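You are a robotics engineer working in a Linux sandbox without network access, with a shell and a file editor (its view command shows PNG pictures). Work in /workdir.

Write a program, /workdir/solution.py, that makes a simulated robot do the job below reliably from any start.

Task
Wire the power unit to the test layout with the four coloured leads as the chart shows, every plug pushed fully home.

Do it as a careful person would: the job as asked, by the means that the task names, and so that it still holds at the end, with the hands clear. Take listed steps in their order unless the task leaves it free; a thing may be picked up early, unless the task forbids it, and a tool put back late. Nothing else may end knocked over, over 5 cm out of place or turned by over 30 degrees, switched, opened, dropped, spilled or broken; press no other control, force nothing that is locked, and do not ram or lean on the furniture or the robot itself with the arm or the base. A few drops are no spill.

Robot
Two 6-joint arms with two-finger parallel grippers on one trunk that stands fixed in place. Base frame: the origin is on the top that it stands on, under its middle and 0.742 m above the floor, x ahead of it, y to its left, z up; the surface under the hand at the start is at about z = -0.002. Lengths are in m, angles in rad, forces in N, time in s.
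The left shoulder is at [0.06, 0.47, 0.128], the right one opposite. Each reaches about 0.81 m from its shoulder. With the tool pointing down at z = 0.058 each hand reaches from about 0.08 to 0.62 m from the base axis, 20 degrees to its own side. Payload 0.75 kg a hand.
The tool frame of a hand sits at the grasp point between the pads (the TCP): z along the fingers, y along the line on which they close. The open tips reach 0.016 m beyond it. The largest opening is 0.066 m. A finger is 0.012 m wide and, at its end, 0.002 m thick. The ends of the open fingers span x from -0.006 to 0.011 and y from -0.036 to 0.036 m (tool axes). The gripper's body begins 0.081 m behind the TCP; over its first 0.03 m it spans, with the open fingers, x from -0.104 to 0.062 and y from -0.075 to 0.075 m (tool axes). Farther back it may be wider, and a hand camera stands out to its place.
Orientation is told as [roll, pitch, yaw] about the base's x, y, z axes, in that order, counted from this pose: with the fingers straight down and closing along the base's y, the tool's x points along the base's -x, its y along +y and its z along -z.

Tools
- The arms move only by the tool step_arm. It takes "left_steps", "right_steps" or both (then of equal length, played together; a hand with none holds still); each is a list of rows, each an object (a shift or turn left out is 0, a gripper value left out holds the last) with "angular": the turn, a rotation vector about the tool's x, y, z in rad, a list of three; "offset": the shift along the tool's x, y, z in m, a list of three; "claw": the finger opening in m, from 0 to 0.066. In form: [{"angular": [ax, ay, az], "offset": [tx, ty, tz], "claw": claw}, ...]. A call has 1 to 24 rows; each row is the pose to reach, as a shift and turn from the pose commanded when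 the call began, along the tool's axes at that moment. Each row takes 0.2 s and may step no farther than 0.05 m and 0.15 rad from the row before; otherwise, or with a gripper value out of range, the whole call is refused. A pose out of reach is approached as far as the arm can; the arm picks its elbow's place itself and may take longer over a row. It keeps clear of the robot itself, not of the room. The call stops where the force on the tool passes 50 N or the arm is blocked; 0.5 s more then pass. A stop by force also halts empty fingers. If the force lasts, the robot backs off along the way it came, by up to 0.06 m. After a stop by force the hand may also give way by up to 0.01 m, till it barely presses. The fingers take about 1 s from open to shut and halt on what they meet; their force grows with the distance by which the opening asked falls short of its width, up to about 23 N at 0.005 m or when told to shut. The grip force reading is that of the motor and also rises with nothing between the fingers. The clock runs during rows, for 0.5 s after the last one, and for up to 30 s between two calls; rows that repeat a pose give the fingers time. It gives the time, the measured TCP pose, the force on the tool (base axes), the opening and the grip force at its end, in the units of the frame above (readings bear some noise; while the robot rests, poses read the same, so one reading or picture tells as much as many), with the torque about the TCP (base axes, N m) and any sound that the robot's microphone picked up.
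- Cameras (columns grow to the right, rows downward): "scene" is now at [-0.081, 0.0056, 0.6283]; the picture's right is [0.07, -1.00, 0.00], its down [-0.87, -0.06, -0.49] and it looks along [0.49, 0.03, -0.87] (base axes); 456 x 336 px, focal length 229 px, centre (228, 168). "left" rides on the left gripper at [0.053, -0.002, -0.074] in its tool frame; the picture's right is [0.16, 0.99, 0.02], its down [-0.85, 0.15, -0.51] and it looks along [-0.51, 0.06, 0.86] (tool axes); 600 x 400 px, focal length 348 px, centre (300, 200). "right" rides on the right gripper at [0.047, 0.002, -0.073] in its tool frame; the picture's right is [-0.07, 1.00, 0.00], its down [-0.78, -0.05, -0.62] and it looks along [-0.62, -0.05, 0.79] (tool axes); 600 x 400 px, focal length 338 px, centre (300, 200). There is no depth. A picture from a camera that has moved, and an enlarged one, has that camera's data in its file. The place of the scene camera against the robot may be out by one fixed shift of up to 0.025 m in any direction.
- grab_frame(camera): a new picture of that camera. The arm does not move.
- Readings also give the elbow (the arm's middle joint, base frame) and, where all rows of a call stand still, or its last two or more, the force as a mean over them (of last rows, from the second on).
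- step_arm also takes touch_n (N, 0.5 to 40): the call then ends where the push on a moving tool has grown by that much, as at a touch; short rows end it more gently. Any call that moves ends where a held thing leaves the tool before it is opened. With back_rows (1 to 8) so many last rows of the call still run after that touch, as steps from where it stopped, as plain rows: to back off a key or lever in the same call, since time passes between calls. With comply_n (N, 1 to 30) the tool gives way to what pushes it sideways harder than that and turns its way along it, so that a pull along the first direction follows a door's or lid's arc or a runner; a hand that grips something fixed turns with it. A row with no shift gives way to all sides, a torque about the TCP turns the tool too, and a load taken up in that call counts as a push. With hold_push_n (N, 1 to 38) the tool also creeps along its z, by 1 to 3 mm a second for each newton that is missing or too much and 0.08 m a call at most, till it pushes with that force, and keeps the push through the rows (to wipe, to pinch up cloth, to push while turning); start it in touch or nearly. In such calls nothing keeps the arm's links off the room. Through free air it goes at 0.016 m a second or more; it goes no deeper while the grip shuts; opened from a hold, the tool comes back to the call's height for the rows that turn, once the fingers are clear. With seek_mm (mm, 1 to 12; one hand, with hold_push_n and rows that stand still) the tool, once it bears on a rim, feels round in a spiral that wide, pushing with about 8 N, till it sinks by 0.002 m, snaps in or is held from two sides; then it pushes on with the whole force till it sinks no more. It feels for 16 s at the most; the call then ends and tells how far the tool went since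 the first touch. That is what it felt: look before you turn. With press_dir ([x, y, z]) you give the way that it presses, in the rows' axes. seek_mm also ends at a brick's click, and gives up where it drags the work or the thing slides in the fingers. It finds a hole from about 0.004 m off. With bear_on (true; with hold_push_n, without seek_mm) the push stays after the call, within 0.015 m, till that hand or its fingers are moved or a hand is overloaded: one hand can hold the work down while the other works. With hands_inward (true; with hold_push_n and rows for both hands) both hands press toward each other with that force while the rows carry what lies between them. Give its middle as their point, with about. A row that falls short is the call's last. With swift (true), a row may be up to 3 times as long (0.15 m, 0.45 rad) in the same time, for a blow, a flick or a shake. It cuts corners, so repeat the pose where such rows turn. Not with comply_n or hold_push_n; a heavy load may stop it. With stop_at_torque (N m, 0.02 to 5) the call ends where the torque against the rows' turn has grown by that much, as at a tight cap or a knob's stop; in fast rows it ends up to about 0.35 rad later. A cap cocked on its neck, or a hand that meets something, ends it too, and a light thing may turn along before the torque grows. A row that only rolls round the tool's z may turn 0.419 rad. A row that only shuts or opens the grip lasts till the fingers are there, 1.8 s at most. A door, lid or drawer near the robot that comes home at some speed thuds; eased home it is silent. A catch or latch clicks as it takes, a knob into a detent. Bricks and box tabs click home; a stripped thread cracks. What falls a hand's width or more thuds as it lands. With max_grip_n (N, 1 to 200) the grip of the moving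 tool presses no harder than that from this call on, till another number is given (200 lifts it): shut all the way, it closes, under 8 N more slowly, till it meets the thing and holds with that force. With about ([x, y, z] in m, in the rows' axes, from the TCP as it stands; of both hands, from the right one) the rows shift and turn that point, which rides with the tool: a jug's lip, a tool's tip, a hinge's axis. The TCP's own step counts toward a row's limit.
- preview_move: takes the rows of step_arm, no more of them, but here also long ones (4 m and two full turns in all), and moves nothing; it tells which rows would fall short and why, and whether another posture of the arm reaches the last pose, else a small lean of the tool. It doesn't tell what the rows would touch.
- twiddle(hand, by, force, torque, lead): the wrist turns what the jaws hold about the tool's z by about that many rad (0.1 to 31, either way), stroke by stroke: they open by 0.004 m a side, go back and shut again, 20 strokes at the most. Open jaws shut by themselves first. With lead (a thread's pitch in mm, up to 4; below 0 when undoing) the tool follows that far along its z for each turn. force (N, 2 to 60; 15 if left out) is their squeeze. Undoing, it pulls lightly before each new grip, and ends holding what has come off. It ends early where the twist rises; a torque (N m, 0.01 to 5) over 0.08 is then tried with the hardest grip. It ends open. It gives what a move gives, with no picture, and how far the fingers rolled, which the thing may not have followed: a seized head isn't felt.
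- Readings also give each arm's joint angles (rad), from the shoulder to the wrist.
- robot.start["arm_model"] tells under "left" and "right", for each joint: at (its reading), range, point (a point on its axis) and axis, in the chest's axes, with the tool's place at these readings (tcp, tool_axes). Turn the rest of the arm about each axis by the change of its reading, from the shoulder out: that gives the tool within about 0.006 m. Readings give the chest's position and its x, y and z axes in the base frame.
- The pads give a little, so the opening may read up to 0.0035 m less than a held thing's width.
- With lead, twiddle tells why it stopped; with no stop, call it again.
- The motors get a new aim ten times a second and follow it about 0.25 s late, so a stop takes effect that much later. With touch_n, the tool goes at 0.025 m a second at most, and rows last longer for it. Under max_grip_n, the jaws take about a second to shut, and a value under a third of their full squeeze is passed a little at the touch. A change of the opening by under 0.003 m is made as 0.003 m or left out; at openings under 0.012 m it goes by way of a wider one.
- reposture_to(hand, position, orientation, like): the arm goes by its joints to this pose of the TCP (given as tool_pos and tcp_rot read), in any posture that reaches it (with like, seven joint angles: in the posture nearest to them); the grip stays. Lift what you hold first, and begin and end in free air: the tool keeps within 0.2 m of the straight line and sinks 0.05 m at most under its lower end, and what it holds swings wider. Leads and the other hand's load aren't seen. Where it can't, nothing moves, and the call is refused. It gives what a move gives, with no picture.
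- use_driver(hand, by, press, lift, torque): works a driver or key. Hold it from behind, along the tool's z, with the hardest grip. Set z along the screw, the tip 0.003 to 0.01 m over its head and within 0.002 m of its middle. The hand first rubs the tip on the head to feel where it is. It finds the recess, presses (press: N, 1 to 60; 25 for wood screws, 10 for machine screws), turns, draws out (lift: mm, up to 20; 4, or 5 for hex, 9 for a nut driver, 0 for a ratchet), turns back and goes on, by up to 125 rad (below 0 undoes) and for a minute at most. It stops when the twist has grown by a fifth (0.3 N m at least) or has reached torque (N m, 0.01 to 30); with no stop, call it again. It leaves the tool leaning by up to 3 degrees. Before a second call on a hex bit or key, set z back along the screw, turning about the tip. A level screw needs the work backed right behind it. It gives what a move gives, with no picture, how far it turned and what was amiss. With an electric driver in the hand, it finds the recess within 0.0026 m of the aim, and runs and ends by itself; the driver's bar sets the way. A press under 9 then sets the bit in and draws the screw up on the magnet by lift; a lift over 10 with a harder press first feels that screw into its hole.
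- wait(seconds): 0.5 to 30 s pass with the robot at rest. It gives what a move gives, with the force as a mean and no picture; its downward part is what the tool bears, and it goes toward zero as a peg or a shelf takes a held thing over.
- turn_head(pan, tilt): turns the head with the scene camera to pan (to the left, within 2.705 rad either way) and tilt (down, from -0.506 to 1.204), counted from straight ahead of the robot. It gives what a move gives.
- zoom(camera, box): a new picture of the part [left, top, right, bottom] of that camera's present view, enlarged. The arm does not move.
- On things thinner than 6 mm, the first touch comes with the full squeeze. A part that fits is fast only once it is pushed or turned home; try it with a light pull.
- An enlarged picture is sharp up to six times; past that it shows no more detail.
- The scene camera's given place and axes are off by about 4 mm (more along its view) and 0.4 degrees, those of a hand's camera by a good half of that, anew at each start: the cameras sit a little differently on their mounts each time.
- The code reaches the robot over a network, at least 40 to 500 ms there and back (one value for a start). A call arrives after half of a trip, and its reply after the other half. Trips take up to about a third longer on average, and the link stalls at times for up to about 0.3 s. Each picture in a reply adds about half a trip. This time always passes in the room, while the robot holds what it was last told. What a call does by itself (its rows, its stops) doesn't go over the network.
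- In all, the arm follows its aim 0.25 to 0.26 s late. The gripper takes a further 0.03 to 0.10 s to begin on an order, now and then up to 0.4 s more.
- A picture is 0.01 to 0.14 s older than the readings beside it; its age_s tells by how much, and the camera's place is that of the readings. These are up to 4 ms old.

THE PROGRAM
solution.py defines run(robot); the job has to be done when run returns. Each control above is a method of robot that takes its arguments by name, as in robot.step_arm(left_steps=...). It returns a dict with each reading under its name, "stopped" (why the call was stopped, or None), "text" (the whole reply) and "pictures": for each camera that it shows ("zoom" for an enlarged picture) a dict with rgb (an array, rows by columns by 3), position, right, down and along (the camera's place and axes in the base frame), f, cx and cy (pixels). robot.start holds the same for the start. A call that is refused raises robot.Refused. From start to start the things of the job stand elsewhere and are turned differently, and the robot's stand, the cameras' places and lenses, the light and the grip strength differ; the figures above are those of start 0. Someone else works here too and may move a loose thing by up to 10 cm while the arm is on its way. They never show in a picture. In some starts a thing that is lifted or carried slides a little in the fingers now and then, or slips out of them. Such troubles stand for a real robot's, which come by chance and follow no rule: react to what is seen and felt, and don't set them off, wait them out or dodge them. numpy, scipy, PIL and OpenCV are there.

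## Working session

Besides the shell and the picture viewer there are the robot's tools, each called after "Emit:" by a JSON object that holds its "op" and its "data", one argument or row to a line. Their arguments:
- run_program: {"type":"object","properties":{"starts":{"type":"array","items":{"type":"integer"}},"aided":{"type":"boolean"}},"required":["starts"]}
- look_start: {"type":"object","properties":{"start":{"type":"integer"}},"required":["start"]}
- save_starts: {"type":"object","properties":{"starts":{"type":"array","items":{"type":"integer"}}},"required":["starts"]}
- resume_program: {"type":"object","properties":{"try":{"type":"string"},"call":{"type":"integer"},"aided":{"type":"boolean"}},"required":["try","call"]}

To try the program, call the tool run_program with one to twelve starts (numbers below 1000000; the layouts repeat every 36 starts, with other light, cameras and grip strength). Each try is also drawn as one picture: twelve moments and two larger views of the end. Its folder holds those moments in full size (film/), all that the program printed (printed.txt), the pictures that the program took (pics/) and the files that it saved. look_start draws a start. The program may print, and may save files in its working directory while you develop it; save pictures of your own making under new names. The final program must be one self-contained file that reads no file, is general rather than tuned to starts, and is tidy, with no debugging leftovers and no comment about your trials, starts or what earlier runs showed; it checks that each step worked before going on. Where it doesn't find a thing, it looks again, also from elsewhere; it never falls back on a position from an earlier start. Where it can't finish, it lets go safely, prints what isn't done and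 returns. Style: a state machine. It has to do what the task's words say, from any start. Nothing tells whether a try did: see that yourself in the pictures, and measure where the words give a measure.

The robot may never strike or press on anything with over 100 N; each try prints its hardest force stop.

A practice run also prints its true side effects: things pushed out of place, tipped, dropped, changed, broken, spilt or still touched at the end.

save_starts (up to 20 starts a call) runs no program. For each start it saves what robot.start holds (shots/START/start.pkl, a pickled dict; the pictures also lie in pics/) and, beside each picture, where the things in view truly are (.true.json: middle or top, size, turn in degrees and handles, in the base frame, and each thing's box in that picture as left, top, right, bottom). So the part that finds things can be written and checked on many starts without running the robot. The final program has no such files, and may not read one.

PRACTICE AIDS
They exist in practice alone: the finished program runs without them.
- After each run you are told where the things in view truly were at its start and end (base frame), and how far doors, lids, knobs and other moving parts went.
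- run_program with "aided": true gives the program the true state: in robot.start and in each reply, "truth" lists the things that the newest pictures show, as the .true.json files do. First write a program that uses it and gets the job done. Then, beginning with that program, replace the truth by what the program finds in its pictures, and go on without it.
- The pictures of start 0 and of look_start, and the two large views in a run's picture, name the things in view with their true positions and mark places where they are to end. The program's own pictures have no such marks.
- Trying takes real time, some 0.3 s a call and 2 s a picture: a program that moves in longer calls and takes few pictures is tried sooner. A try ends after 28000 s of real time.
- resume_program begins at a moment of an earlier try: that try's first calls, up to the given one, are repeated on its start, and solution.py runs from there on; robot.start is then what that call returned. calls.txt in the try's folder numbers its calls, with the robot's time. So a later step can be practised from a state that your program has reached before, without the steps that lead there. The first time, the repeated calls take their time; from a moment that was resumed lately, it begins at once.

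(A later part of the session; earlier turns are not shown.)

```bash
cd /workdir/dev; cat src/70_job.py
```

```text
# ---------------------------------------------------------------- the job

@dataclass(eq=False)
class Connection:
    """One end of a lead and the socket that the chart gives it."""

    colour: str
    unit: str
    socket: Pose
    side: int               # 1 for the unit on the left, -1 for the one on the right
    fetcher: Arm            # the arm that is to pick the plug up next
    arm: Arm                # the arm that reaches the socket
    tilts: list             # and the tilts of its fingers that will do
    home: bool = False
    attempts: int = 0


class Job:
    """The state machine. Each state is a method that does one step, checks it and returns the next state."""

    MOST_ROUNDS = 30
    SEARCH = (0, 0, 0.0018, -0.0018)
    PUSHES = ([(force, 0.001) for force in range(4, 13, 2)] + [(12, 0.004), (12, 0.007)]
              + [(force, 0.01) for force in range(12, 31, 3)])

    def __init__(self, robot):
        self.robot = robot
        self.arms = [Arm(robot, "left"), Arm(robot, "right")]
        self.room = Room(self.arms)
        self.arm = self.arms[1]
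        self.pictures, self.panels, self.calibrated, self.connections = [], [], False, []
        self.widths, self.heights, self.face_error = [], [], {arm: 0.0 for arm in self.arms}
        self.loose, self.cords, self.doubtful, self.inspected = [], {}, [], False
        self.task = self.plug = self.grasp = self.held = self.hole = self.drag = None
        self.rounds = self.idle = self.misses = 0

    def run(self):
        state = self.begin_round
        while state:
            try:
                note("==", state.__name__, self.arm.name, self.task and (self.task.colour, self.task.unit))
                state = state()
            except (Setback, self.robot.Refused) as trouble:
                print(f"{state.__name__}: {trouble}")
                state = self.begin_round if state == self.let_go else self.let_go

    # ---- helpers

    @property
    def width(self):
        return np.median(self.widths) if self.widths else 0.0125

    @property
    def open_connections(self):
        return [task for task in self.connections if not task.home]

    @property
    def other_cords(self):
        return np.vstack([cord for colour, cord in self.cords.items() if colour != self.task.colour])

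    @property
    def seated(self):
        """The task's plug as it sits when it is home."""
        socket = self.task.socket
        return Plug(self.task.colour, socket.shifted(-Plug.FACE * self.width * socket.R[:, 0]), self.width)

    @property
    def tip(self):
        """The held pin's tip in tool axes."""
        return self.held.outer([Plug.TIP * self.width, 0, 0])

    def park(self, arm):
        if np.linalg.norm(arm.pose.p - arm.parked.p) > 0.04:
            self.room.go(arm, arm.parked)

    def use(self, arm):
        """Clears the bench of the other arm and opens this one's fingers out of its camera's way."""
        for each in self.arms:
            if each.adrift:
                each.anchor()
        self.arm = self.arms[arm is self.arms[0]]
        self.park(self.arm)
        self.arm = arm
        if not self.room.allows(arm, arm.pose, WIDE_OPEN, 0.003):
            self.park(arm)
        arm.grip(WIDE_OPEN)

    def view_sockets(self, panel, count, yaws, distances, span):
        """Takes so many pictures of a panel's sockets, in postures unlike each other and those used before."""
        arm = self.arm
        views = [arm.viewpoint(panel.pose.p, sight, panel.pose.yaw + yaw, slant - lean, roll, distance)
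                 for (sight, lean), slant, roll, yaw, distance in product(
                     ((BETWEEN, 0.64), (BEYOND, 0.28)), (0.65, 0.85, 1.05), (-0.3, 0, 0.3), yaws, distances)]
        for pose in self.room.varied(arm, views, count, [seen.q for seen in self.pictures if seen.arm is arm]):
            if self.room.reach(arm, [pose]):
                self.pictures.append(arm.zoom(panel.sockets, span))

    def mark(self, home):
        self.task.home = home
        self.room.plugs = [Block(task.socket, (-0.04, 0, 0), (0, 0, 0), 0.012)
                           for task in self.connections if task.home]

    def take(self):
        """Lowers the open fingers round the plug and shuts them."""
        arm, grasp = self.arm, self.grasp
        self.inspected = False
        for height, tries in ((0.015, 2), (0.007, 1), (0.0, 2)):
            arm.settle(GRIP, grasp.pose(self.plug, height), tries)
        arm.grip(0.0)
        note("   shut", arm.width, arm.force)
        if not 0.6 * self.width < arm.width < 1.3 * self.width:
            raise Setback(f"the fingers did not close on the {self.task.colour} plug")
        self.held = Pose.putting([grasp.along, 0, 0], GRIP, hand_axes(grasp.about, grasp.tilt).T)
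        self.misses = 0

    def in_hand(self):
        return Plug(self.task.colour, self.arm.pose @ self.held, self.width)

    def look_at_hand(self):
        """Measures anew how the plug sits in the fingers. Gives the picture, or None if it can't be told."""
        if self.arm.width < 0.6 * self.width:
            raise Setback(f"the {self.task.colour} plug has slipped out of the fingers")
        guess = self.in_hand()
        picture = self.arm.zoom(guess.point(0.3), 0.064)
        roll = 1.6 * max(0.0, (self.arm.width + PAD_GIVE) / self.width - 1)
        slips = list(product((0, 0.006, -0.006), (0, 0.35, -0.35)))
        plug = max((best_fit([guess.changed([x, 0, 0, way * roll, pitch, 0, 0]) for x, pitch in slips],
                             picture, HELD, 0.75) for way in (1, -1)), key=lambda fit: fit.match)
        note("   held", say(Plug(plug.colour, Pose(picture.tool.outer(GRIP), picture.tool.R @ FINGERS_DOWN).inverse() @ plug.pose, plug.width, plug.roll, plug.match)), self.arm.width)
        if plug.match < 0.5:
            return None
        self.held = picture.tool.inverse() @ plug.pose
        return picture

    def holding_pose(self, place, yaw, pitch=0.0):
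        """The hand's pose with the held plug's middle at a place, its pin turned to `yaw` and down by `pitch`."""
        return Pose(place, turn([0, 0, yaw]) @ turn([0, pitch, 0])) @ self.held.inverse()

    def plugging_pose(self, tip):
        """The hand's pose with the held plug in line with its socket and the pin's tip at a place."""
        socket = self.task.socket
        return self.holding_pose(tip - Plug.TIP * self.width * socket.R[:, 0], socket.yaw)

    def fit_to_plug_in(self):
        along, _, over = self.held.inner(GRIP)
        tilt = np.arctan2(self.held.R[2, 0], -self.held.R[0, 0])
        poses = [self.plugging_pose(self.task.socket.outer([depth, 0, 0])) for depth in (-0.014, 0.009)]
        return (-0.0115 < along < 0.005 and over < 0.0045 and 0.12 < tilt < 0.7
                and all(self.room.allows(self.arm, pose, self.arm.width, -0.001) for pose in poses))

    def within_cord(self, place, length):
        """Whether so much cord reaches from the lead's other end to a place; a loose end just follows."""
        return all(np.linalg.norm(place - task.socket.p) < length
                   for task in self.connections if task.home and task.colour == self.task.colour)

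    def free_spots(self, start):
        """Places on the bench for the task's plug, the best first: free, near, and handy for its arm."""
        spots = np.array(list(product(np.arange(0.14, 0.37, 0.015), np.arange(-0.4, 0.46, 0.015),
                                      [self.room.bench + self.width / 2])))
        space = np.min([block.distance(spots) - 0.04 for block in self.room.furniture + self.room.stands]
                       + [cdist(spots, self.other_cords).min(1, initial=1.0)], axis=0)
        reach = np.linalg.norm((spots - self.task.arm.chain.points[1])[:, :2], axis=1)
        cost = (np.linalg.norm(spots - start, axis=1) + 4 * abs(reach - np.clip(reach, 0.28, 0.48))
                - 10 * np.minimum(space, 0.035))
        return [spots[k] for k in np.argsort(cost) if space[k] > 0.01 and self.within_cord(spots[k], CORD_REACH)]

    def plan_drag(self, place):
        """Where to pinch the task's cord and where to draw it to, so that the plug at this place comes free."""
        pinch = cord_pinch(self.room, self.arm, self.cords[self.task.colour], self.other_cords, place)
        for longest, spot in product((0.2, 0.6), self.free_spots(place) if pinch else []):
            trail, way = np.linalg.norm(pinch.outer(GRIP) - place), np.linalg.norm(spot - place)
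            goal = Pose.putting(GRIP, spot + trail * unit(spot - place) + 0.025 * UP, pinch.R)
            if (way > 0.05 and np.linalg.norm(goal.p - pinch.p) < longest and not self.arm.spins(pinch, goal)
                    and self.within_cord(goal.p, CORD_REACH - trail) and self.room.allows(self.arm, goal, 0.024, 0.01)):
                return pinch, goal
        return None

    def look_at_seat(self):
        """The plug that an enlarged picture shows in the task's socket, if any, and whether it is home."""
        seated = self.seated
        guesses = [seated.changed([x, 0, 0, roll, 0, 0, 0]) for x, roll in product((0, -0.005), (0, 0.4, -0.4))]
        plug = best_fit(guesses, self.arm.zoom(seated.pose.p, 0.064), SEATED, 0.95)
        note("   seat", plug.colour, (seated.pose.inner(plug.pose.p) * 1000).round(1), round(plug.match, 2))
        return (plug, seated.pose.inner(plug.pose.p)[0] > -0.0025) if plug.match > 0.5 else (None, False)

    # ---- states

    def begin_round(self):
        self.rounds += 1
        if self.rounds > (self.MOST_ROUNDS if self.connections else 8) or self.idle > 7:
            return self.finish
        if len(self.panels) != 2:
            return self.find_units
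        if not self.calibrated:
            return self.locate_units
        if not self.connections:
            return self.read_chart
        if not self.open_connections and not self.inspected:
            self.inspected = True
            self.doubtful = sorted(self.connections, key=lambda task: (task.arm is not self.arm, task.socket.p[1]))
        if self.doubtful:
            return self.check_socket
        return self.scan_bench if self.open_connections else self.finish

    def find_units(self):
        """Each hand looks along its half of the bench till it has seen a whole row of sockets."""
        self.pictures = []
        for known, (arm, middle) in enumerate(zip(self.arms, (0.27, -0.09))):
            self.use(arm)
            for x, aside in product((0.39, 0.33, 0.45), (0, -0.08, 0.08, -0.16, 0.16)):
                stances = [(yaw * arm.side, tilt, 0, 0.34) for tilt, yaw in product((0.55, 0.4), (0, 0.3, 0.6))]
                if self.room.face(arm, np.array([x, middle + aside, 0.03]), BEYOND, stances):
                    self.pictures.append(arm.look())
                    if len(rough_panels(self.pictures)) > known:
                        break
        self.panels = rough_panels(self.pictures)
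        if len(self.panels) != 2:
            raise Setback("the two rows of sockets were not found")
        return self.locate_units

    def locate_units(self):
        """Wide views from afar place the units well enough for the hands to go near them."""
        self.arms[0].errors, self.arms[1].errors = np.zeros((2, 12))
        for arm, panel in zip(self.arms[::-1], self.panels[::-1]):
            self.use(arm)
            self.view_sockets(panel, 5, (-0.8, -0.4, 0, 0.4, 0.8), (0.29, 0.33, 0.37), 0.2)
        panels, sightings = calibrate(self.arms, self.pictures, self.panels)
        if sightings.diagonal().min() < 14:
            raise Setback("the wide views of the sockets do not agree yet")
        self.panels = panels
        self.room.furnish(panels)
        return self.survey

    def survey(self):
        """Close views of the sockets, some by the other arm, tell the arms' errors and the sockets' exact places."""
        for arm, own, other in zip(self.arms, self.panels, self.panels[::-1]):
            self.use(arm)
            self.view_sockets(own, 8, (-0.8, -0.4, 0, 0.4, 0.8), (0.22, 0.29, 0.37), 0.06)
            self.view_sockets(other, 3, np.array([-0.3, -0.6, -0.9]) * arm.side, (0.36, 0.41), 0.06)
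        panels, sightings = calibrate(self.arms, self.pictures, self.panels)
        if sightings.diagonal().min() < 32 or sightings[0, 1] + sightings[1, 0] < 6:
            raise Setback("the close views of the sockets do not agree yet")
        self.panels = panels
        self.room.furnish(panels)
        self.heights = [self.room.bench]
        return self.balance_colours

    def balance_colours(self):
        for arm in self.arms[::-1]:
            self.use(arm)
            self.room.go(arm, Pose(np.array([0.24, 0.14 * arm.side, 0.2]), hand_axes(0, -0.1)))
            arm.balance()
        self.calibrated = True
        keep(self)
        return self.read_chart

    def read_chart(self):
        """Follows each coloured line of the chart to its labels, and finds the sockets that bear the same labels."""
        between = (self.panels[0].sockets[-1] + self.panels[1].sockets[0]) / 2
        sheet = Pose(between + 0.2 * self.panels[0].pose.R[:, 0], self.panels[0].pose.R)
        connections = []
        for arm, panel, name in zip(self.arms, self.panels, ("power unit", "test layout")):
            self.use(arm)
            names, chart, sockets = [[] for _ in panel.sockets], [], None
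            for aside, yaw, tilt in ((0.1, 0, 0.7), (0.02, 0.3, 0.55), (0.18, -0.3, 0.7), (0.1, 0.4, 0.4)):
                yaw += 0.2 * np.sin(2.4 * (self.rounds - 1))
                stances = [(panel.pose.yaw + yaw + more, tilt - less, 0)
                           for less, more in product((0, 0.15, 0.3), (0, 0.25, -0.25, 0.5))]
                if self.room.face(arm, panel.pose.p + 0.015 * UP, BEYOND, [(*s, 0.24) for s in stances]):
                    for index, words in enumerate(names):
                        word = socket_label(arm.zoom(panel.sockets[index] + 0.015 * UP, 0.06), panel, index)
                        words += [] if word is None else [word]
                target = sheet.outer([0, aside * arm.side - 0.04, 0.1])
                if self.room.face(arm, target, BETWEEN, [(*s, away) for away, s in product((0.42, 0.35), stances)]):
                    chart += chart_labels(arm.zoom(target, 0.24), sheet)
                sockets = match_labels(chart, names)
                if sockets:
                    break
            else:
                raise Setback(f"the chart's labels for the {name} could not be read")
            for colour, index in sockets.items():
                socket, other = panel.socket(index), self.arms[arm is self.arms[0]]
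                servers = [(each, plugging_tilts(self.room, each, socket)) for each in (arm, other)]
                server, tilts = max(servers, key=lambda option: min(len(option[1]), 2))
                note("serve", colour, server.name, tilts) if len(tilts) < 3 or server is not arm else 0
                tilts = tilts or [min(PLUGGING_TILTS)]
< truncated lines 287-296 >
...sk.fetcher is arm or self.idle}
        self.loose, self.cords = [], {colour: np.zeros((0, 3)) for colour in LEADS}
        stances = [(yaw * arm.side, tilt, 0, distance)
                   for tilt, distance, yaw in product((-0.45, -0.25, 0), (0.33, 0.28), (0, 0.6, 1.2))]
        for x, y in ((0.3, 0.1), (0.3, 0.3), (0.3, 0.47), (0.14, 0.28), (0.13, 0.1)):
            if not self.room.face(arm, shift + [x, y * arm.side, self.room.bench], BETWEEN, stances):
                continue
            picture = arm.look()
            for colour in LEADS:
                points, thickness = lead_points(picture, self.room, colour)
                self.cords[colour] = thinned(np.vstack([self.cords[colour], points]), 0.002)
                for spot in plug_spots(points, thickness) if colour in wanted else []:
                    known = [plug for plug in self.loose
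                             if plug.colour == colour and np.linalg.norm(plug.pose.p - spot) < 0.035]
                    if np.linalg.norm(spot - picture.camera.p) > 0.48 or any(plug.match > 0.9 for plug in known):
                        continue
                    plug = plug_near(arm.zoom(spot, 0.07), self.room, colour, spot, self.width)
                    note("   spot", colour, spot.round(3), plug and say(plug))
                    if plug and plug.match > max([0.6] + [other.match for other in known]):
                        self.loose = [other for other in self.loose if other not in known] + [plug]
        return self.choose

    def choose(self):
        """Takes the plug nearest the units next, since the cords will cover that strip; else frees one by its cord."""
        arm, options, searching = self.arm, [], self.idle >= 2
        for task in self.open_connections:
            cord = self.cords[task.colour]
            plug = max((plug for plug in self.loose if plug.colour == task.colour),
                       key=lambda plug: plug.pose.p[1] * task.side, default=None)
            if not (plug and task.fetcher is arm or searching and len(cord)):
                continue
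            graspable = plug and task.attempts % 4 != 3
            grasp = best_grasp(self.room, arm, plug, task, task.attempts + self.idle > 4) if graspable else None
            note("   option", task.colour, grasp)
            place = plug.pose.p if plug else cord[np.argmax(cord[:, 1] * task.side)]
            away = -task.socket.inner(place)[0]
            can_wait = away > 0.06 and (grasp is None or task.arm is not arm)
            options.append(((task.attempts // 4 + can_wait, away), task, plug, grasp, place))
        for _, self.task, self.plug, self.grasp, place in sorted(options, key=lambda option: option[0]):
            self.drag = None if self.grasp else self.plan_drag(place)
            if self.grasp or self.drag:
                self.idle = 0
                self.task.attempts += 1
                return self.approach if self.grasp else self.drag_clear
            self.task.attempts += self.task.attempts % 4 == 3
        self.idle += 1
        return self.begin_round

    def approach(self):
        """Comes down over the plug in two stages; the two views tell its height and that it has stayed put."""
        arm, grasp, plug, pictures = self.arm, self.grasp, self.plug, []
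        arm.grip(grasp.opening)
        for distance, leans in ((0.175, (-0.35, -0.2, 0.25, 0)), (0.13, (0, 0.1, -0.1))):
            stances = [(plug.pose.yaw + grasp.about, grasp.tilt + lean, grasp.roll, distance) for lean in leans]
            if not self.room.face(arm, plug.pose.p, arm.past_tips, stances, 0.005):
                self.room.go(arm, grasp.pose(plug, 0.025))
            pictures.append(arm.zoom(plug.pose.p, 0.066))
            before, plug = plug, plug_near(pictures[-1], self.room, plug.colour, plug.pose.p, self.width)
            note("   seen", plug and say(plug))
            if not plug or plug.match < 0.6:
                raise Setback(f"the {before.colour} plug is no longer where it was")
            if plug.pose.steps_to(before.pose, 0.012, 0.25) > 1 or not grasp.has_room(plug):
                self.loose[self.loose.index(self.plug)] = plug
                return self.choose
        both = plug.fitted(pictures, LYING)
        note("   both", say(both), "bench", round(self.room.bench, 4))
        self.plug = both if both.match > 0.6 else plug
        if both.match > 0.85:
            self.widths.append(both.width)
            self.heights.append(both.pose.p[2] - both.rise)
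            self.room.bench = np.median(self.heights)
        return self.pick_up

    def pick_up(self):
        self.take()
        self.room.go(self.arm, self.grasp.pose(self.plug, LIFT))
        fit = self.look_at_hand() and self.arm is self.task.arm and self.fit_to_plug_in()
        return self.carry if fit else self.lay_down

    def lay_down(self):
        """Lays the held plug in a free place, turned so that it can be taken well.

        The stiff cord may swing it back, so a second time it goes where that would do no harm.
        """
        def awkward(spot):
            plug = Plug(task.colour, Pose.level(spot, np.clip(1.1 * turned, -2.4, 2.4)), self.width)
            return not Grasp().suits(self.room, task.arm, plug, task.side)

        arm, task, now = self.arm, self.task, self.in_hand().pose
        turned, spots = swing(now, task.side), self.free_spots(now.p)
        yaws = (np.clip(turned - np.clip(turned, -0.5, 0.5), -1.1, 1.1), task.side, 0.0)
        for spot, yaw in product(sorted(spots, key=awkward) if task.attempts > 1 else spots, yaws):
            pose = self.holding_pose(spot + 0.002 * UP, yaw)
            if not arm.spins(arm.pose, pose) and all(self.room.allows(arm, pose.shifted(height * UP), 0.024, 0.005)
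                                                     for height in (0, LIFT)):
                note("   lay at", spot, yaw)
                self.room.go(arm, pose.shifted(LIFT * UP))
                self.room.go(arm, pose.shifted(0.012 * UP))
                arm.settle(GRIP, pose)
                task.fetcher = task.arm
                break
        return self.let_go

    def drag_clear(self):
        """Pinches the cord and draws the plug that trails on it to a free place."""
        arm, (pinch, goal) = self.arm, self.drag
        note("   drag", pinch.p, goal.p)
        self.inspected = False
        arm.grip(0.018)
        for height in (LIFT, 0.02):
            self.room.go(arm, pinch.shifted(height * UP))
        heights = [0.009, 0.005, 0.002, 0.0, -0.002, -0.004]
        for opening in (0.009, 0.0):
            while heights and arm.force[2] < 3:
                arm.settle(GRIP, pinch.shifted(heights.pop(0) * UP))
            arm.grip(opening)
        note("   shut", arm.width, arm.force)
        if not 0.0008 < arm.width < 0.006:
            raise Setback(f"the fingers did not close on the {self.task.colour} cord")
        self.room.go(arm, pinch.shifted(0.03 * UP))
        self.room.go(arm, goal)
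        return self.let_go

    def carry(self):
        """Brings the plug over to its socket pin up, so that the cord passes under the pin as the plug turns."""
        now, socket = self.in_hand().pose, self.task.socket
        for place, yaw in ((now.p, now.yaw), (socket.outer([-0.04, 0, 0.035]), socket.yaw)):
            self.room.reach(self.arm, [self.holding_pose(place, yaw, pitch) for pitch in (-0.4, -0.2, 0)], 0.003)
        return self.line_up

    def line_up(self):
        """Holds the plug just before its socket and measures both in one picture."""
        arm, socket = self.arm, self.task.socket
        face = socket.shifted(self.face_error[arm] * socket.R[:, 0])
        for _ in range(3):
            expected = self.held
            self.room.go(arm, self.plugging_pose(face.outer([-0.014, 0, 0])))
            arm.settle(self.tip, self.plugging_pose(face.outer([-0.012, 0, 0])))
            picture = self.look_at_hand()
            if not picture or not self.fit_to_plug_in():
                break
            if self.in_hand().fouled(picture):
                return self.shed_cord
            hole = find_hole(picture, face)
            if expected.steps_to(self.held, 0.004, 0.05) == 1:
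                self.hole = face if hole is None else Pose(hole, socket.R)
                return self.enter
        return self.withdraw

    def shed_cord(self):
        """Points the pin down and along a cord that lies across it, so that this slides off."""
        socket = self.task.socket
        self.misses += 1
        poses = [self.holding_pose(socket.outer([-back, 0, 0.045]), socket.yaw - swing * self.task.side, pitch)
                 for swing, pitch, back in product((1.9, 1.5), (0.7, 0.35), (0.08, 0.12))]
        if self.misses > 2 or not self.room.reach(self.arm, poses):
            return self.withdraw
        return self.carry

    def enter(self):
        """Eases the pin into the hole; after two misses it tries a little higher and lower."""
        self.arm.heard = ""
        for depth, tries in ((-0.007, 1), (-0.0035, 2), (-0.001, 2), (0.0015, 1)):
            self.arm.settle(self.tip, self.plugging_pose(self.hole.outer([depth, 0, self.SEARCH[self.misses]])), tries)
        return self.push_home

    def push_home(self):
        """Pushes ever harder till the plug snaps in, and once more; gives up if it meets the panel or jams."""
        arm, hole, places = self.arm, self.hole, []
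        push, pin = arm.pusher(self.tip, hole.R[:, 0]), (Plug.TIP - Plug.FACE) * self.width
        for force, lead in self.PUSHES:
            push(force, lead)
            places.append(hole.inner(arm.pose.outer(self.tip)))
            note("     push", (force, lead), (places[-1] * 1000).round(1), (arm.force @ hole.R).round(0), arm.heard)
            on_panel = len(places) > 5 and places[-1][0] < min(places[-6][0] + 0.0004, 0.002)
            astray = np.linalg.norm(places[-1][1:]) > 0.004 or places[-1][0] > pin + 0.005
            if "snap" in arm.heard or on_panel or astray or np.linalg.norm(arm.force) > 38:
                break
        if "snap" in arm.heard and np.linalg.norm(arm.force) < 24:
            push(force, lead + 0.001)
            note("     push", (force, lead), (hole.inner(arm.pose.outer(self.tip)) * 1000).round(1), (arm.force @ hole.R).round(0), arm.heard)
        arm.relax()
        depth = hole.inner(self.in_hand().point(Plug.TIP))[0] if self.look_at_hand() else np.nan
        note("   PUSHED", self.misses, "snap" in arm.heard, (hole.inner(self.in_hand().point(Plug.FACE)) * 1000).round(1), round(self.face_error[arm] * 1000, 1))
        if "snap" in arm.heard:
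            self.face_error[arm] += 0.4 * (depth - pin) if abs(depth - pin) < 0.004 else 0.0
            return self.release
        self.face_error[arm] += 0.7 * depth if on_panel and -0.005 < depth < 0 else 0.0
        return self.back_out

    def back_out(self):
        """Draws back a plug that has not snapped in, as hard as it takes."""
        arm, hole = self.arm, self.hole
        self.misses += 1
        pull = arm.pusher(self.tip, -hole.R[:, 0])
        for force, lead in self.PUSHES:
            if hole.inner(arm.pose.outer(self.tip))[0] < 0.002:
                break
            pull(force, lead)
            note("     pull", (force, lead), (hole.inner(arm.pose.outer(self.tip)) * 1000).round(1), (arm.force @ hole.R).round(0), arm.heard)
        else:
            raise Setback(f"the {self.task.colour} plug goes neither in nor out")
        for goal in [arm.pose.shifted(-back * hole.R[:, 0]) for back in (0.005, 0.01, 0.016)]:
            arm.settle(self.tip, goal)
        return self.line_up if self.misses < len(self.SEARCH) and self.fit_to_plug_in() else self.withdraw

    def withdraw(self):
        self.arm.glide(self.arm.aim.shifted(0.025 * UP))
        return self.lay_down

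    def release(self):
        """Lets go, lifts the hand off and checks that the plug is home."""
        arm = self.arm
        arm.grip(Grasp.opening)
        for _ in range(2):
            arm.settle(GRIP, arm.pose.shifted(self.hole.R @ [-0.005, 0, 0.02]))
        self.mark(self.look_at_seat()[1])
        if not self.task.home:
            self.doubtful.append(self.task)
        return self.begin_round

    def let_go(self):
        """Sets down whatever the hand holds and lifts it clear."""
        arm = self.arm
        arm.relax()
        height = arm.pose.outer(GRIP)[2] - self.room.bench
        if self.task and np.linalg.norm(self.task.socket.p - arm.pose.outer(GRIP)) < 0.032:
            self.doubtful.append(self.task)
        elif arm.opening == 0 and arm.width > 0.0008:
            lower = (arm.pose.shifted(-drop * UP) for drop in np.arange(height - 0.012, 0.005, -0.01))
            with suppress(Setback, StopIteration):
                self.room.go(arm, next(pose for pose in lower if self.room.way(arm, pose)))
        arm.grip(arm.opening or min(arm.width + 0.012, WIDE_OPEN))
        rise = self.room.bench + LIFT - arm.pose.outer(GRIP)[2]
        if rise > 0.01:
            arm.glide(arm.aim.shifted(rise * UP))
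        return self.begin_round

    def check_socket(self):
        """Looks whether a plug is home, stands out of its socket or is not in it."""
        task = self.task = self.doubtful.pop(0)
        self.use(task.arm)
        plug = None
        for yaw, tilt in ((0, 0.1), (0.5, 0.3), (-0.5, 0.3)):
            stances = [(task.socket.yaw + yaw + more * task.arm.side, tilt, 0, 0.19) for more in (0, 0.3, 0.6)]
            if self.room.face(task.arm, self.seated.pose.p, BEYOND, stances, 0.008):
                plug, home = self.look_at_seat()
                self.mark(home)
                if home:
                    return self.check_socket if self.doubtful else self.begin_round
        self.plug, self.grasp = plug, Grasp(tilt=task.tilts[0])
        return self.take_again if plug else self.begin_round

    def take_again(self):
        """Grips a plug that stands out of its socket, to push it the rest of the way."""
        self.arm.grip(self.grasp.opening)
        self.room.go(self.arm, self.grasp.pose(self.plug, 0.028))
        self.take()
        self.hole, self.arm.heard = self.task.socket, ""
        self.look_at_hand()
        return self.push_home

    def finish(self):
        for arm in (self.arm, self.arms[self.arm is self.arms[0]]):
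            try:
                arm.grip(arm.opening or 0.024)
                self.park(arm)
            except (Setback, self.robot.Refused) as trouble:
                print(f"parking: {trouble}")
        if not self.connections:
            print("Not done: the sockets or the chart could not be made out, so no lead is plugged in.")
        for task in self.open_connections:
            print(f"Not done: the {task.colour} lead is not plugged into the {task.unit}.")
        if self.connections and not self.open_connections:
            print("All four leads are wired as the chart shows.")
        return None


def run(robot):
    Job(robot).run()
```

```bash
cd /workdir/dev; sed -n 283,300p src/70_job.py; cat src/30_rings.py src/32_panels.py src/40_room.py; cat wrap.txt
```

```text
                servers = [(each, plugging_tilts(self.room, each, socket)) for each in (arm, other)]
                server, tilts = max(servers, key=lambda option: min(len(option[1]), 2))
                note("serve", colour, server.name, tilts) if len(tilts) < 3 or server is not arm else 0
                tilts = tilts or [min(PLUGGING_TILTS)]
                connections.append(Connection(colour, name, socket, arm.side, arm, server, tilts))
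        self.connections = connections
        return self.begin_round

    def scan_bench(self):
        """Maps the loose plugs and the cords in one arm's reach, from other places each time."""
        stay = any(task.fetcher is self.arm for task in self.open_connections) and not self.idle
        self.use(self.arm if stay else self.arms[self.arm is self.arms[0]])
        arm, shift = self.arm, (0.025 + 0.01 * self.idle) * heading(2.4 * self.rounds)
        wanted = {task.colour for task in self.open_connections if task.fetcher is arm or self.idle}
        self.loose, self.cords = [], {colour: np.zeros((0, 3)) for colour in LEADS}
        stances = [(yaw * arm.side, tilt, 0, distance)
                   for tilt, distance, yaw in product((-0.45, -0.25, 0), (0.33, 0.28), (0, 0.6, 1.2))]
        for x, y in ((0.3, 0.1), (0.3, 0.3), (0.3, 0.47), (0.14, 0.28), (0.13, 0.1)):
# ---------------------------------------------------------------- sockets

def sample(image, pixels):
    return ndimage.map_coordinates(image, [pixels[..., 1], pixels[..., 0]], order=1, mode="nearest")


def ellipse_through(points):
    """Centre, the matrix that maps the unit circle on the ellipse, and the points' relative misfit."""
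    centre, size, angle = cv2.fitEllipse(points.astype(np.float32))
    shape = turn([0, 0, np.radians(angle)])[:2, :2] * np.maximum(np.nan_to_num(size), 0.1) / 2
    radii = np.linalg.norm(np.linalg.solve(shape, (points - centre).T), axis=0)
    return np.array(centre), shape, radii - 1


def find_rings(picture):
    """Sockets: whole light rings with a small dark hole. Gives centre and long radius in pixels."""
    grey = cv2.GaussianBlur(cv2.cvtColor(picture.rgb, cv2.COLOR_RGB2GRAY).astype(np.float32), (0, 0), 0.6)
    angles = np.linspace(0, 2 * np.pi, 36, endpoint=False)
    circle = np.column_stack([np.cos(angles), np.sin(angles)])
    radii = np.linspace(0.7, 1.3, 25)
    rings = []
    for level in range(40, 220, 15):
        contours, tree = cv2.findContours((grey > level).astype(np.uint8), cv2.RETR_CCOMP, cv2.CHAIN_APPROX_NONE)
        for k, contour in enumerate(contours):
            if tree[0, k, 2] < 0 or not 22 <= len(contour) <= 700:
                continue
            centre, shape, misfit = ellipse_through(contour[:, 0].astype(float))
            if not misfit.std() < 0.09 or any(np.linalg.norm(centre - c) < r for c, r in rings):
                continue
            shape = shape * (1 + 0.5 / np.linalg.norm(shape, axis=0))
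            spokes = circle @ shape.T
            profile = sample(grey, centre + spokes[:, None] * radii[:, None])
            light, dark = np.median(profile[:, 0]), np.median(profile[:, -1])
            middle = (light + dark) / 2
            if light < 1.35 * dark + 5 or profile[:, 0].min() < middle or sample(grey, centre[None])[0] > middle:
                continue
            falling = np.minimum.accumulate(profile, axis=1)
            edge = np.array([np.interp(-middle, -row, radii) for row in falling])
            centre, shape, misfit = ellipse_through(centre + spokes * edge[:, None])
            inner = sample(grey, centre + 0.56 * circle @ shape.T)
            if misfit.std() < 0.02 and inner.min() > 0.9 * middle and np.median(inner) > (light + middle) / 2:
                rings.append((centre, np.linalg.norm(shape, axis=0).max()))
    return rings


class Panel:
    """A unit's front with four sockets in a level row. Its x axis points into the sockets."""

    def __init__(self, values):
        self.values = np.array(values)
        self.pose, self.spacing = Pose.level(values[:3], values[3]), values[4]
        self.sockets = self.pose.outer(np.outer([1.5, 0.5, -0.5, -1.5], [0, self.spacing, 0]))

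    def socket(self, index):
        return Pose(self.sockets[index], self.pose.R)


def front_grid(pose, left, right, top, bottom, step):
    """Points on a pose's y-z plane, laid out as one sees them when looking along its x."""
    y, z = np.meshgrid(np.arange(left, right, -step), np.arange(top, bottom, -step))
    return pose.outer(np.stack([np.zeros_like(y), y, z], -1))


def find_hole(picture, socket):
    """The middle of the dark hole near a socket's expected pose, or None where something hides it."""
    grid = front_grid(socket, 0.011, -0.011, 0.011, -0.011, 0.0001)
    grey = cv2.cvtColor(picture.colours_at(grid), cv2.COLOR_RGB2GRAY)
    pattern = 255 * (np.hypot(*np.mgrid[-45:46, -45:46]) > 31).astype(np.uint8)
    _, score, _, (column, row) = cv2.minMaxLoc(cv2.matchTemplate(grey, pattern, cv2.TM_CCOEFF_NORMED))
    note("   hole", round(score, 2), (socket.inner(grid[row + 45, column + 45]) * 1000).round(1))
    return grid[row + 45, column + 45] if score > 0.6 else None


def find_rows(picture):
    """Whole rows of sockets in a picture: a rough Panel and the sockets' pixels for each."""
    if len(picture.rings) < 4:
        return []
    pixels, radii = (np.array(part) for part in zip(*picture.rings))
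    rays = picture.rays(pixels)
    ranges = RING_RADIUS * picture.f / radii / (rays @ picture.camera.R[:, 2])
    places = picture.on_plane(pixels, picture.camera.p + np.median(rays[:, 2] * ranges) * UP, UP)
    order, rows = np.argsort(-places[:, 1]), []
    for first in range(len(order) - 3):
        four = order[first:first + 4]
        steps = np.diff(places[four], axis=0)
        step = steps.mean(0)
        if 0.04 < np.linalg.norm(step) < 0.085 and abs(steps - step).max() < 0.012:
            values = [*places[four].mean(0), np.arctan2(step[0], -step[1]), np.linalg.norm(step)]
            rows.append((Panel(values), pixels[four]))
    return rows


def rough_panels(pictures):
    """The different panels that these pictures show, from left to right."""
    panels = []
    for picture in pictures:
        for panel, _ in find_rows(picture):
            if all(np.linalg.norm(panel.pose.p - known.pose.p) > 0.2 for known in panels):
                panels.append(panel)
    return sorted(panels, key=lambda panel: -panel.pose.p[1])


def calibrate(arms, pictures, panels):
    """Fits both arms' errors and both panels to all sightings of the sockets.

    Gives the panels, and a table by arm and panel of how many sightings bear the fit out.
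    """
    spread = np.tile(np.repeat([0.01, 0.04, 0.003, 0.004], 3), 2)

    def adopt(values):
        arms[0].errors, arms[1].errors = values[:12], values[12:24]
        return [Panel(values[24:29]), Panel(values[29:])]

    def misfits(values):
        fitted = adopt(values)
        return np.concatenate([(picture.project(fitted[k].sockets[which]) - pixels).ravel() / picture.f
                               for picture, k, which, pixels in sightings])

    def residuals(values):
        return np.r_[misfits(values) / 0.001, values[:24] / spread, (values[26] - values[31]) / 0.001]

    def sighting(picture, gate):
        """The rings that lie where the sockets are expected, on the panel that the picture is aimed at."""
        middle = picture.rays(np.array(picture.rgb.shape[1::-1]) / 2)
        k = np.argmax([unit(panel.pose.p - picture.camera.p) @ middle for panel in panels])
        pixels = np.array([centre for centre, _ in picture.rings]).reshape(-1, 2)
        which, seen = np.nonzero(cdist(picture.project(panels[k].sockets), pixels) < gate * picture.f)
        return picture, k, which, pixels[seen]

    sightings = [(picture, cdist([row.pose.p], [panel.pose.p for panel in panels]).argmin(), np.arange(4), pixels)
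                 for picture in pictures for row, pixels in find_rows(picture)]
    values = np.concatenate([arm.errors for arm in arms] + [panel.values for panel in panels])
    for gate in (0.03, 0.02, 0.01, 0.01):
        values = least_squares(residuals, values, loss="soft_l1", x_scale=0.01, max_nfev=40).x
        misfit, panels = np.median(abs(misfits(values))), adopt(values)
        sightings = [sighting(picture, gate) for picture in pictures]
    counts = np.zeros((2, 2), int)
    for picture, k, which, _ in sightings if misfit < 0.0008 else []:
        counts[arms.index(picture.arm), k] += len(which)
    note("CAL", round(misfit, 6), counts.ravel(), (values[[6, 7, 8, 18, 19, 20, 26, 31]] * 1000).round(1), values[24:])
    return panels, counts


# ---------------------------------------------------------------- free space

@dataclass
class Block:
    """A box with rounded edges that the arms keep out of."""

    pose: Pose
    low: tuple
    high: tuple
    rounding: float = 0.0

    def distance(self, points):
        local = self.pose.inner(points)
        return np.linalg.norm(local - np.clip(local, self.low, self.high), axis=-1) - self.rounding


def hand_spheres(arm, opening):
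    """Spheres (x, y, z, radius in tool axes) that enclose the fingers, the gripper and its cameras."""
    finger = [(0.007, 0.001, 0.015, 0.001), (-0.003, 0.001, 0.015, 0.001),
              (0.009, 0.004, 0.0, 0.004), (-0.006, 0.004, 0.0, 0.004),
              (0.012, 0.008, -0.02, 0.008), (-0.009, 0.008, -0.02, 0.008),
              (0.014, 0.012, -0.04, 0.013), (-0.012, 0.012, -0.04, 0.013),
              (0.01, 0.018, -0.066, 0.022), (-0.01, 0.018, -0.066, 0.022)]
    spheres = [(x, side * (y + opening / 2), z, radius) for x, y, z, radius in finger for side in (1, -1)]
    spheres += [(0, 0.05, -0.108, 0.03), (0, -0.05, -0.108, 0.03), (0, 0, -0.12, 0.042), (0, 0, -0.17, 0.045),
                (-0.072, 0, -0.112, 0.036), (*(arm.mount.p + [0.004, 0, -0.012]), 0.026)]
    return np.array(spheres)


def arm_spheres(arm, q, opening):
    """Centres and radii of spheres round the whole arm; the upper arm's three come last."""
    tool, points, _ = arm.chain.links(q + arm.errors[:6])
    shoulder, elbow, wrist = points[[1, 2, 4]]
    corner = shoulder + 0.3 * (np.cos(q[1]) * UP + np.sin(q[1]) * unit((wrist - shoulder) * [1, 1, 0]))
    links = [wrist, (2 * wrist + elbow) / 3, (wrist + 2 * elbow) / 3, elbow,
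             corner, (2 * corner + shoulder) / 3, (corner + 2 * shoulder) / 3]
    hand = hand_spheres(arm, opening)
    return np.vstack([tool.outer(hand[:, :3]), links]), np.r_[hand[:, 3], [0.05, 0.05, 0.05, 0.06, 0.03, 0.04, 0.04]]


class Room:
    """What stands round the robot, and ways for the arms that keep clear of it."""

    def __init__(self, arms):
        self.arms, self.bench = arms, 0.0
        origin = Pose.level([0, 0, 0])
        self.stands = [Block(origin, (0, 0, -1), (0, 0, 1), 0.06)]
        for arm in arms:
            foot = Pose.level(arm.chain.points[1] * [1, 1, 0])
            self.stands += [Block(foot, (-0.2, -0.06, -1), (0.068, 0.06, 0.04), 0.06),
                            Block(foot, (0, 0, -1), (0, 0, 0.15), 0.05)]
        # Till the units have been found, the arms keep out of all the space where they and the wall may stand.
        self.furniture = [Block(origin, (0.3, -1, -1), (1, 1, 0.1)), Block(origin, (0.43, -1, -1), (1, 1, 0.28)),
                          Block(origin, (-1, 0.545, -1), (1, 1, 1))]
        self.plugs = []

    def furnish(self, panels):
        """Places the two units, what stands on and behind them, and the wall beside them."""
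        self.bench = np.mean([panel.pose.p[2] for panel in panels]) - SOCKET_HEIGHT
        self.furniture = []
        for panel, ends in zip(panels, ((-2.4, 2.4), (-3.4, 2.65))):
            right, left = panel.spacing * np.array(ends)
            self.furniture += [Block(panel.pose, (0, right, -1), (1, left, 0.042)),
                               Block(panel.pose, (0.05, right, -1), (1, left, 0.1)),
                               Block(panel.pose, (0.12, -1, -1), (1, 1, 0.24))]
        self.furniture.append(Block(panels[0].pose, (-1, 0.333, -1), (1, 1, 1)))

    def clearance(self, arm, q, opening, planning=False):
        """The arm's least distance from anything, its joints' limits too; below zero where it cannot be.

        For planning ahead the other arm counts as parked.
        """
        centres, radii = arm_spheres(arm, q, opening)
        other = self.arms[arm is self.arms[0]]
        others, sizes = arm_spheres(other, other.joints_for(other.parked) if planning else other.q, WIDE_OPEN)
        gaps = [block.distance(centres) - radii for block in self.furniture + self.plugs]
        gaps += [block.distance(centres[:-3]) - radii[:-3] for block in self.stands]
        gaps += [cdist(others, centres) - sizes[:, None] - radii - 0.03,
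                 cdist(centres[-3:], centres[:-6]) - radii[-3:, None] - radii[:-6],
                 centres[:, 2] - radii - self.bench + 0.008,
                 0.3 * (np.r_[q - arm.chain.limits[:, 0], arm.chain.limits[:, 1] - q, q[[2, 4]] - 0.25] - 0.04)]
        return min(gap.min() for gap in gaps)

    def allows(self, arm, pose, opening, margin):
        return self.clearance(arm, arm.joints_for(pose), opening, planning=True) >= margin

    def leg(self, arm, start, end, straight):
        """Joint angles from start to end, the fingertips on a line if straight; None if that is not free."""
        first, last = arm.pose_at(start).outer(GRIP), arm.pose_at(end).outer(GRIP)
        margin = min(0.012, self.clearance(arm, start, arm.width), self.clearance(arm, end, arm.width)) - 0.002
        count = int(max(abs(end - start).max() / 0.11, np.linalg.norm(last - first) / 0.025)) + 2
        path = [start]
        for part in np.linspace(0, 1, count + 1)[1:]:
            q = start + part * (end - start)
            if straight:
                q = arm.joints_for(Pose.putting(GRIP, first + part * (last - first), arm.pose_at(q).R))
            if abs(q - path[-1]).max() > 0.35 or self.clearance(arm, q, arm.width) < margin:
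                return None
            path.append(q)
        return path[1:]

    def way(self, arm, pose):
        """A free way to the pose: direct, else over the top, else by the open space before the arm."""
        here, middle = arm.pose, np.array([0.24, 0.17 * arm.side, self.bench + 0.13])
        above = [end.shifted(max(0.0, middle[2] - end.p[2]) * UP) for end in (here, pose)]
        routes = [[], above[:1], above[1:], above]
        for shift in ([0, 0, 0], [0, -0.1 * arm.side, 0.05], [0.07, 0.1 * arm.side, 0.1]):
            ready = Pose(middle + shift, hand_axes(0, 0))
            routes += [[ready], [above[0], ready], [ready, above[1]], [above[0], ready, above[1]]]
        for straight, stops in product((True, False), routes):
            corners = [arm.q] + [arm.joints_for(stop) for stop in stops + [pose]]
            if all(self.clearance(arm, q, arm.width) > -0.003 for q in corners[1:]):
                legs = [self.leg(arm, a, b, straight) for a, b in zip(corners, corners[1:])]
                if all(legs):
                    return sum(legs, [])
        return None

    def go(self, arm, pose):
        path = self.way(arm, pose)
        if path is None:
            raise Setback(f"no free way for the {arm.name} arm")
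        arm.follow(path)
        arm.learn_friction()
        if np.linalg.norm(arm.pose.p - pose.p) > 0.025:
            arm.give_up("fell short of its goal")

    def varied(self, arm, poses, count, known):
        """So many of the free poses, as unlike each other and the known postures as can be, in a short tour."""
        free = [(pose, arm.joints_for(pose)) for pose in poses if self.allows(arm, pose, arm.width, 0.025)]
        chosen, tour, last = [], [], arm.q
        while free and len(chosen) < count:
            apart = cdist([q for _, q in free], [arm.q] + known + [q for _, q in chosen]).min(1)
            chosen.append(free.pop(apart.argmax()))
        while chosen:
            pose, last = chosen.pop(cdist([last], [q for _, q in chosen]).argmin())
            tour.append(pose)
        return tour

    def reach(self, arm, poses, margin=0.015):
        """Goes to the first of the poses that is free; tells whether there was one."""
        for pose in poses:
            if self.allows(arm, pose, arm.width, margin) and self.way(arm, pose):
                self.go(arm, pose)
                return True
        return False

    def face(self, arm, target, sight, stances, margin=0.015):
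        """Points the camera at the target from the first free stance: (yaw, tilt, roll, distance)."""
        return self.reach(arm, (arm.viewpoint(target, sight, *stance) for stance in stances), margin)




# ---- development wrapper
import pickle as _pickle, builtins as _b, traceback as _tb, time as _time
np.set_printoptions(precision=4,suppress=True,linewidth=200)
_out=open('out.txt','w'); _log=[]
def print(*a):
    _out.write('[%d] '%(len(_log)-1)+' '.join(map(str,a))+'\n'); _out.flush()
note=print
def say(g): return '%s %s ypr %s w %.2f m %.2f'%(g.colour,(g.pose.p*1000).round(1),Rotation.from_matrix(g.pose.R@turn([g.roll,0,0])).as_euler('ZYX',degrees=True).round(1),g.width*1000,g.match)
def keep(j): _pickle.dump(({a.name:a.errors for a in j.arms},[p.values for p in j.panels]),open('cal.pkl','wb'));_pickle.dump({a.name:a.whites for a in j.arms},open('whites.pkl','wb'))
class _Rec:
    def __init__(s,robot):
        s.r=robot; s.start=robot.start; s.Refused=robot.Refused; s.f=open('log.pkl','wb'); s.put('start',{},robot.start)
    def put(s,n,k,o):
        d={a:b for a,b in o.items() if a!='pictures'}
        d['pictures']={c:{a:b for a,b in p.items() if a!='rgb'} for c,p in o.get('pictures',{}).items()}
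        _log.append(n); _pickle.dump((n,k,d),s.f); s.f.flush()
        if 'truth' in o: s.truth=o['truth']
        for line in o['text'].split('\n') if n in('step_arm','wait') else []:
            if not line.startswith(('t:','left_','right_','chest','head','left joints','right joints','stops so','heard: snap','hardest press')): print('   !!',line)
    def __getattr__(s,n):
        def f(**k):
            o=getattr(s.r,n)(**k); s.put(n,k,o); return o
        return f
_run=run
def run(robot):
    try: _run(_Rec(robot))
    except Exception:
        print(_tb.format_exc()); _b.print(_tb.format_exc()[-600:])
    print('cpu',_time.process_time())
```

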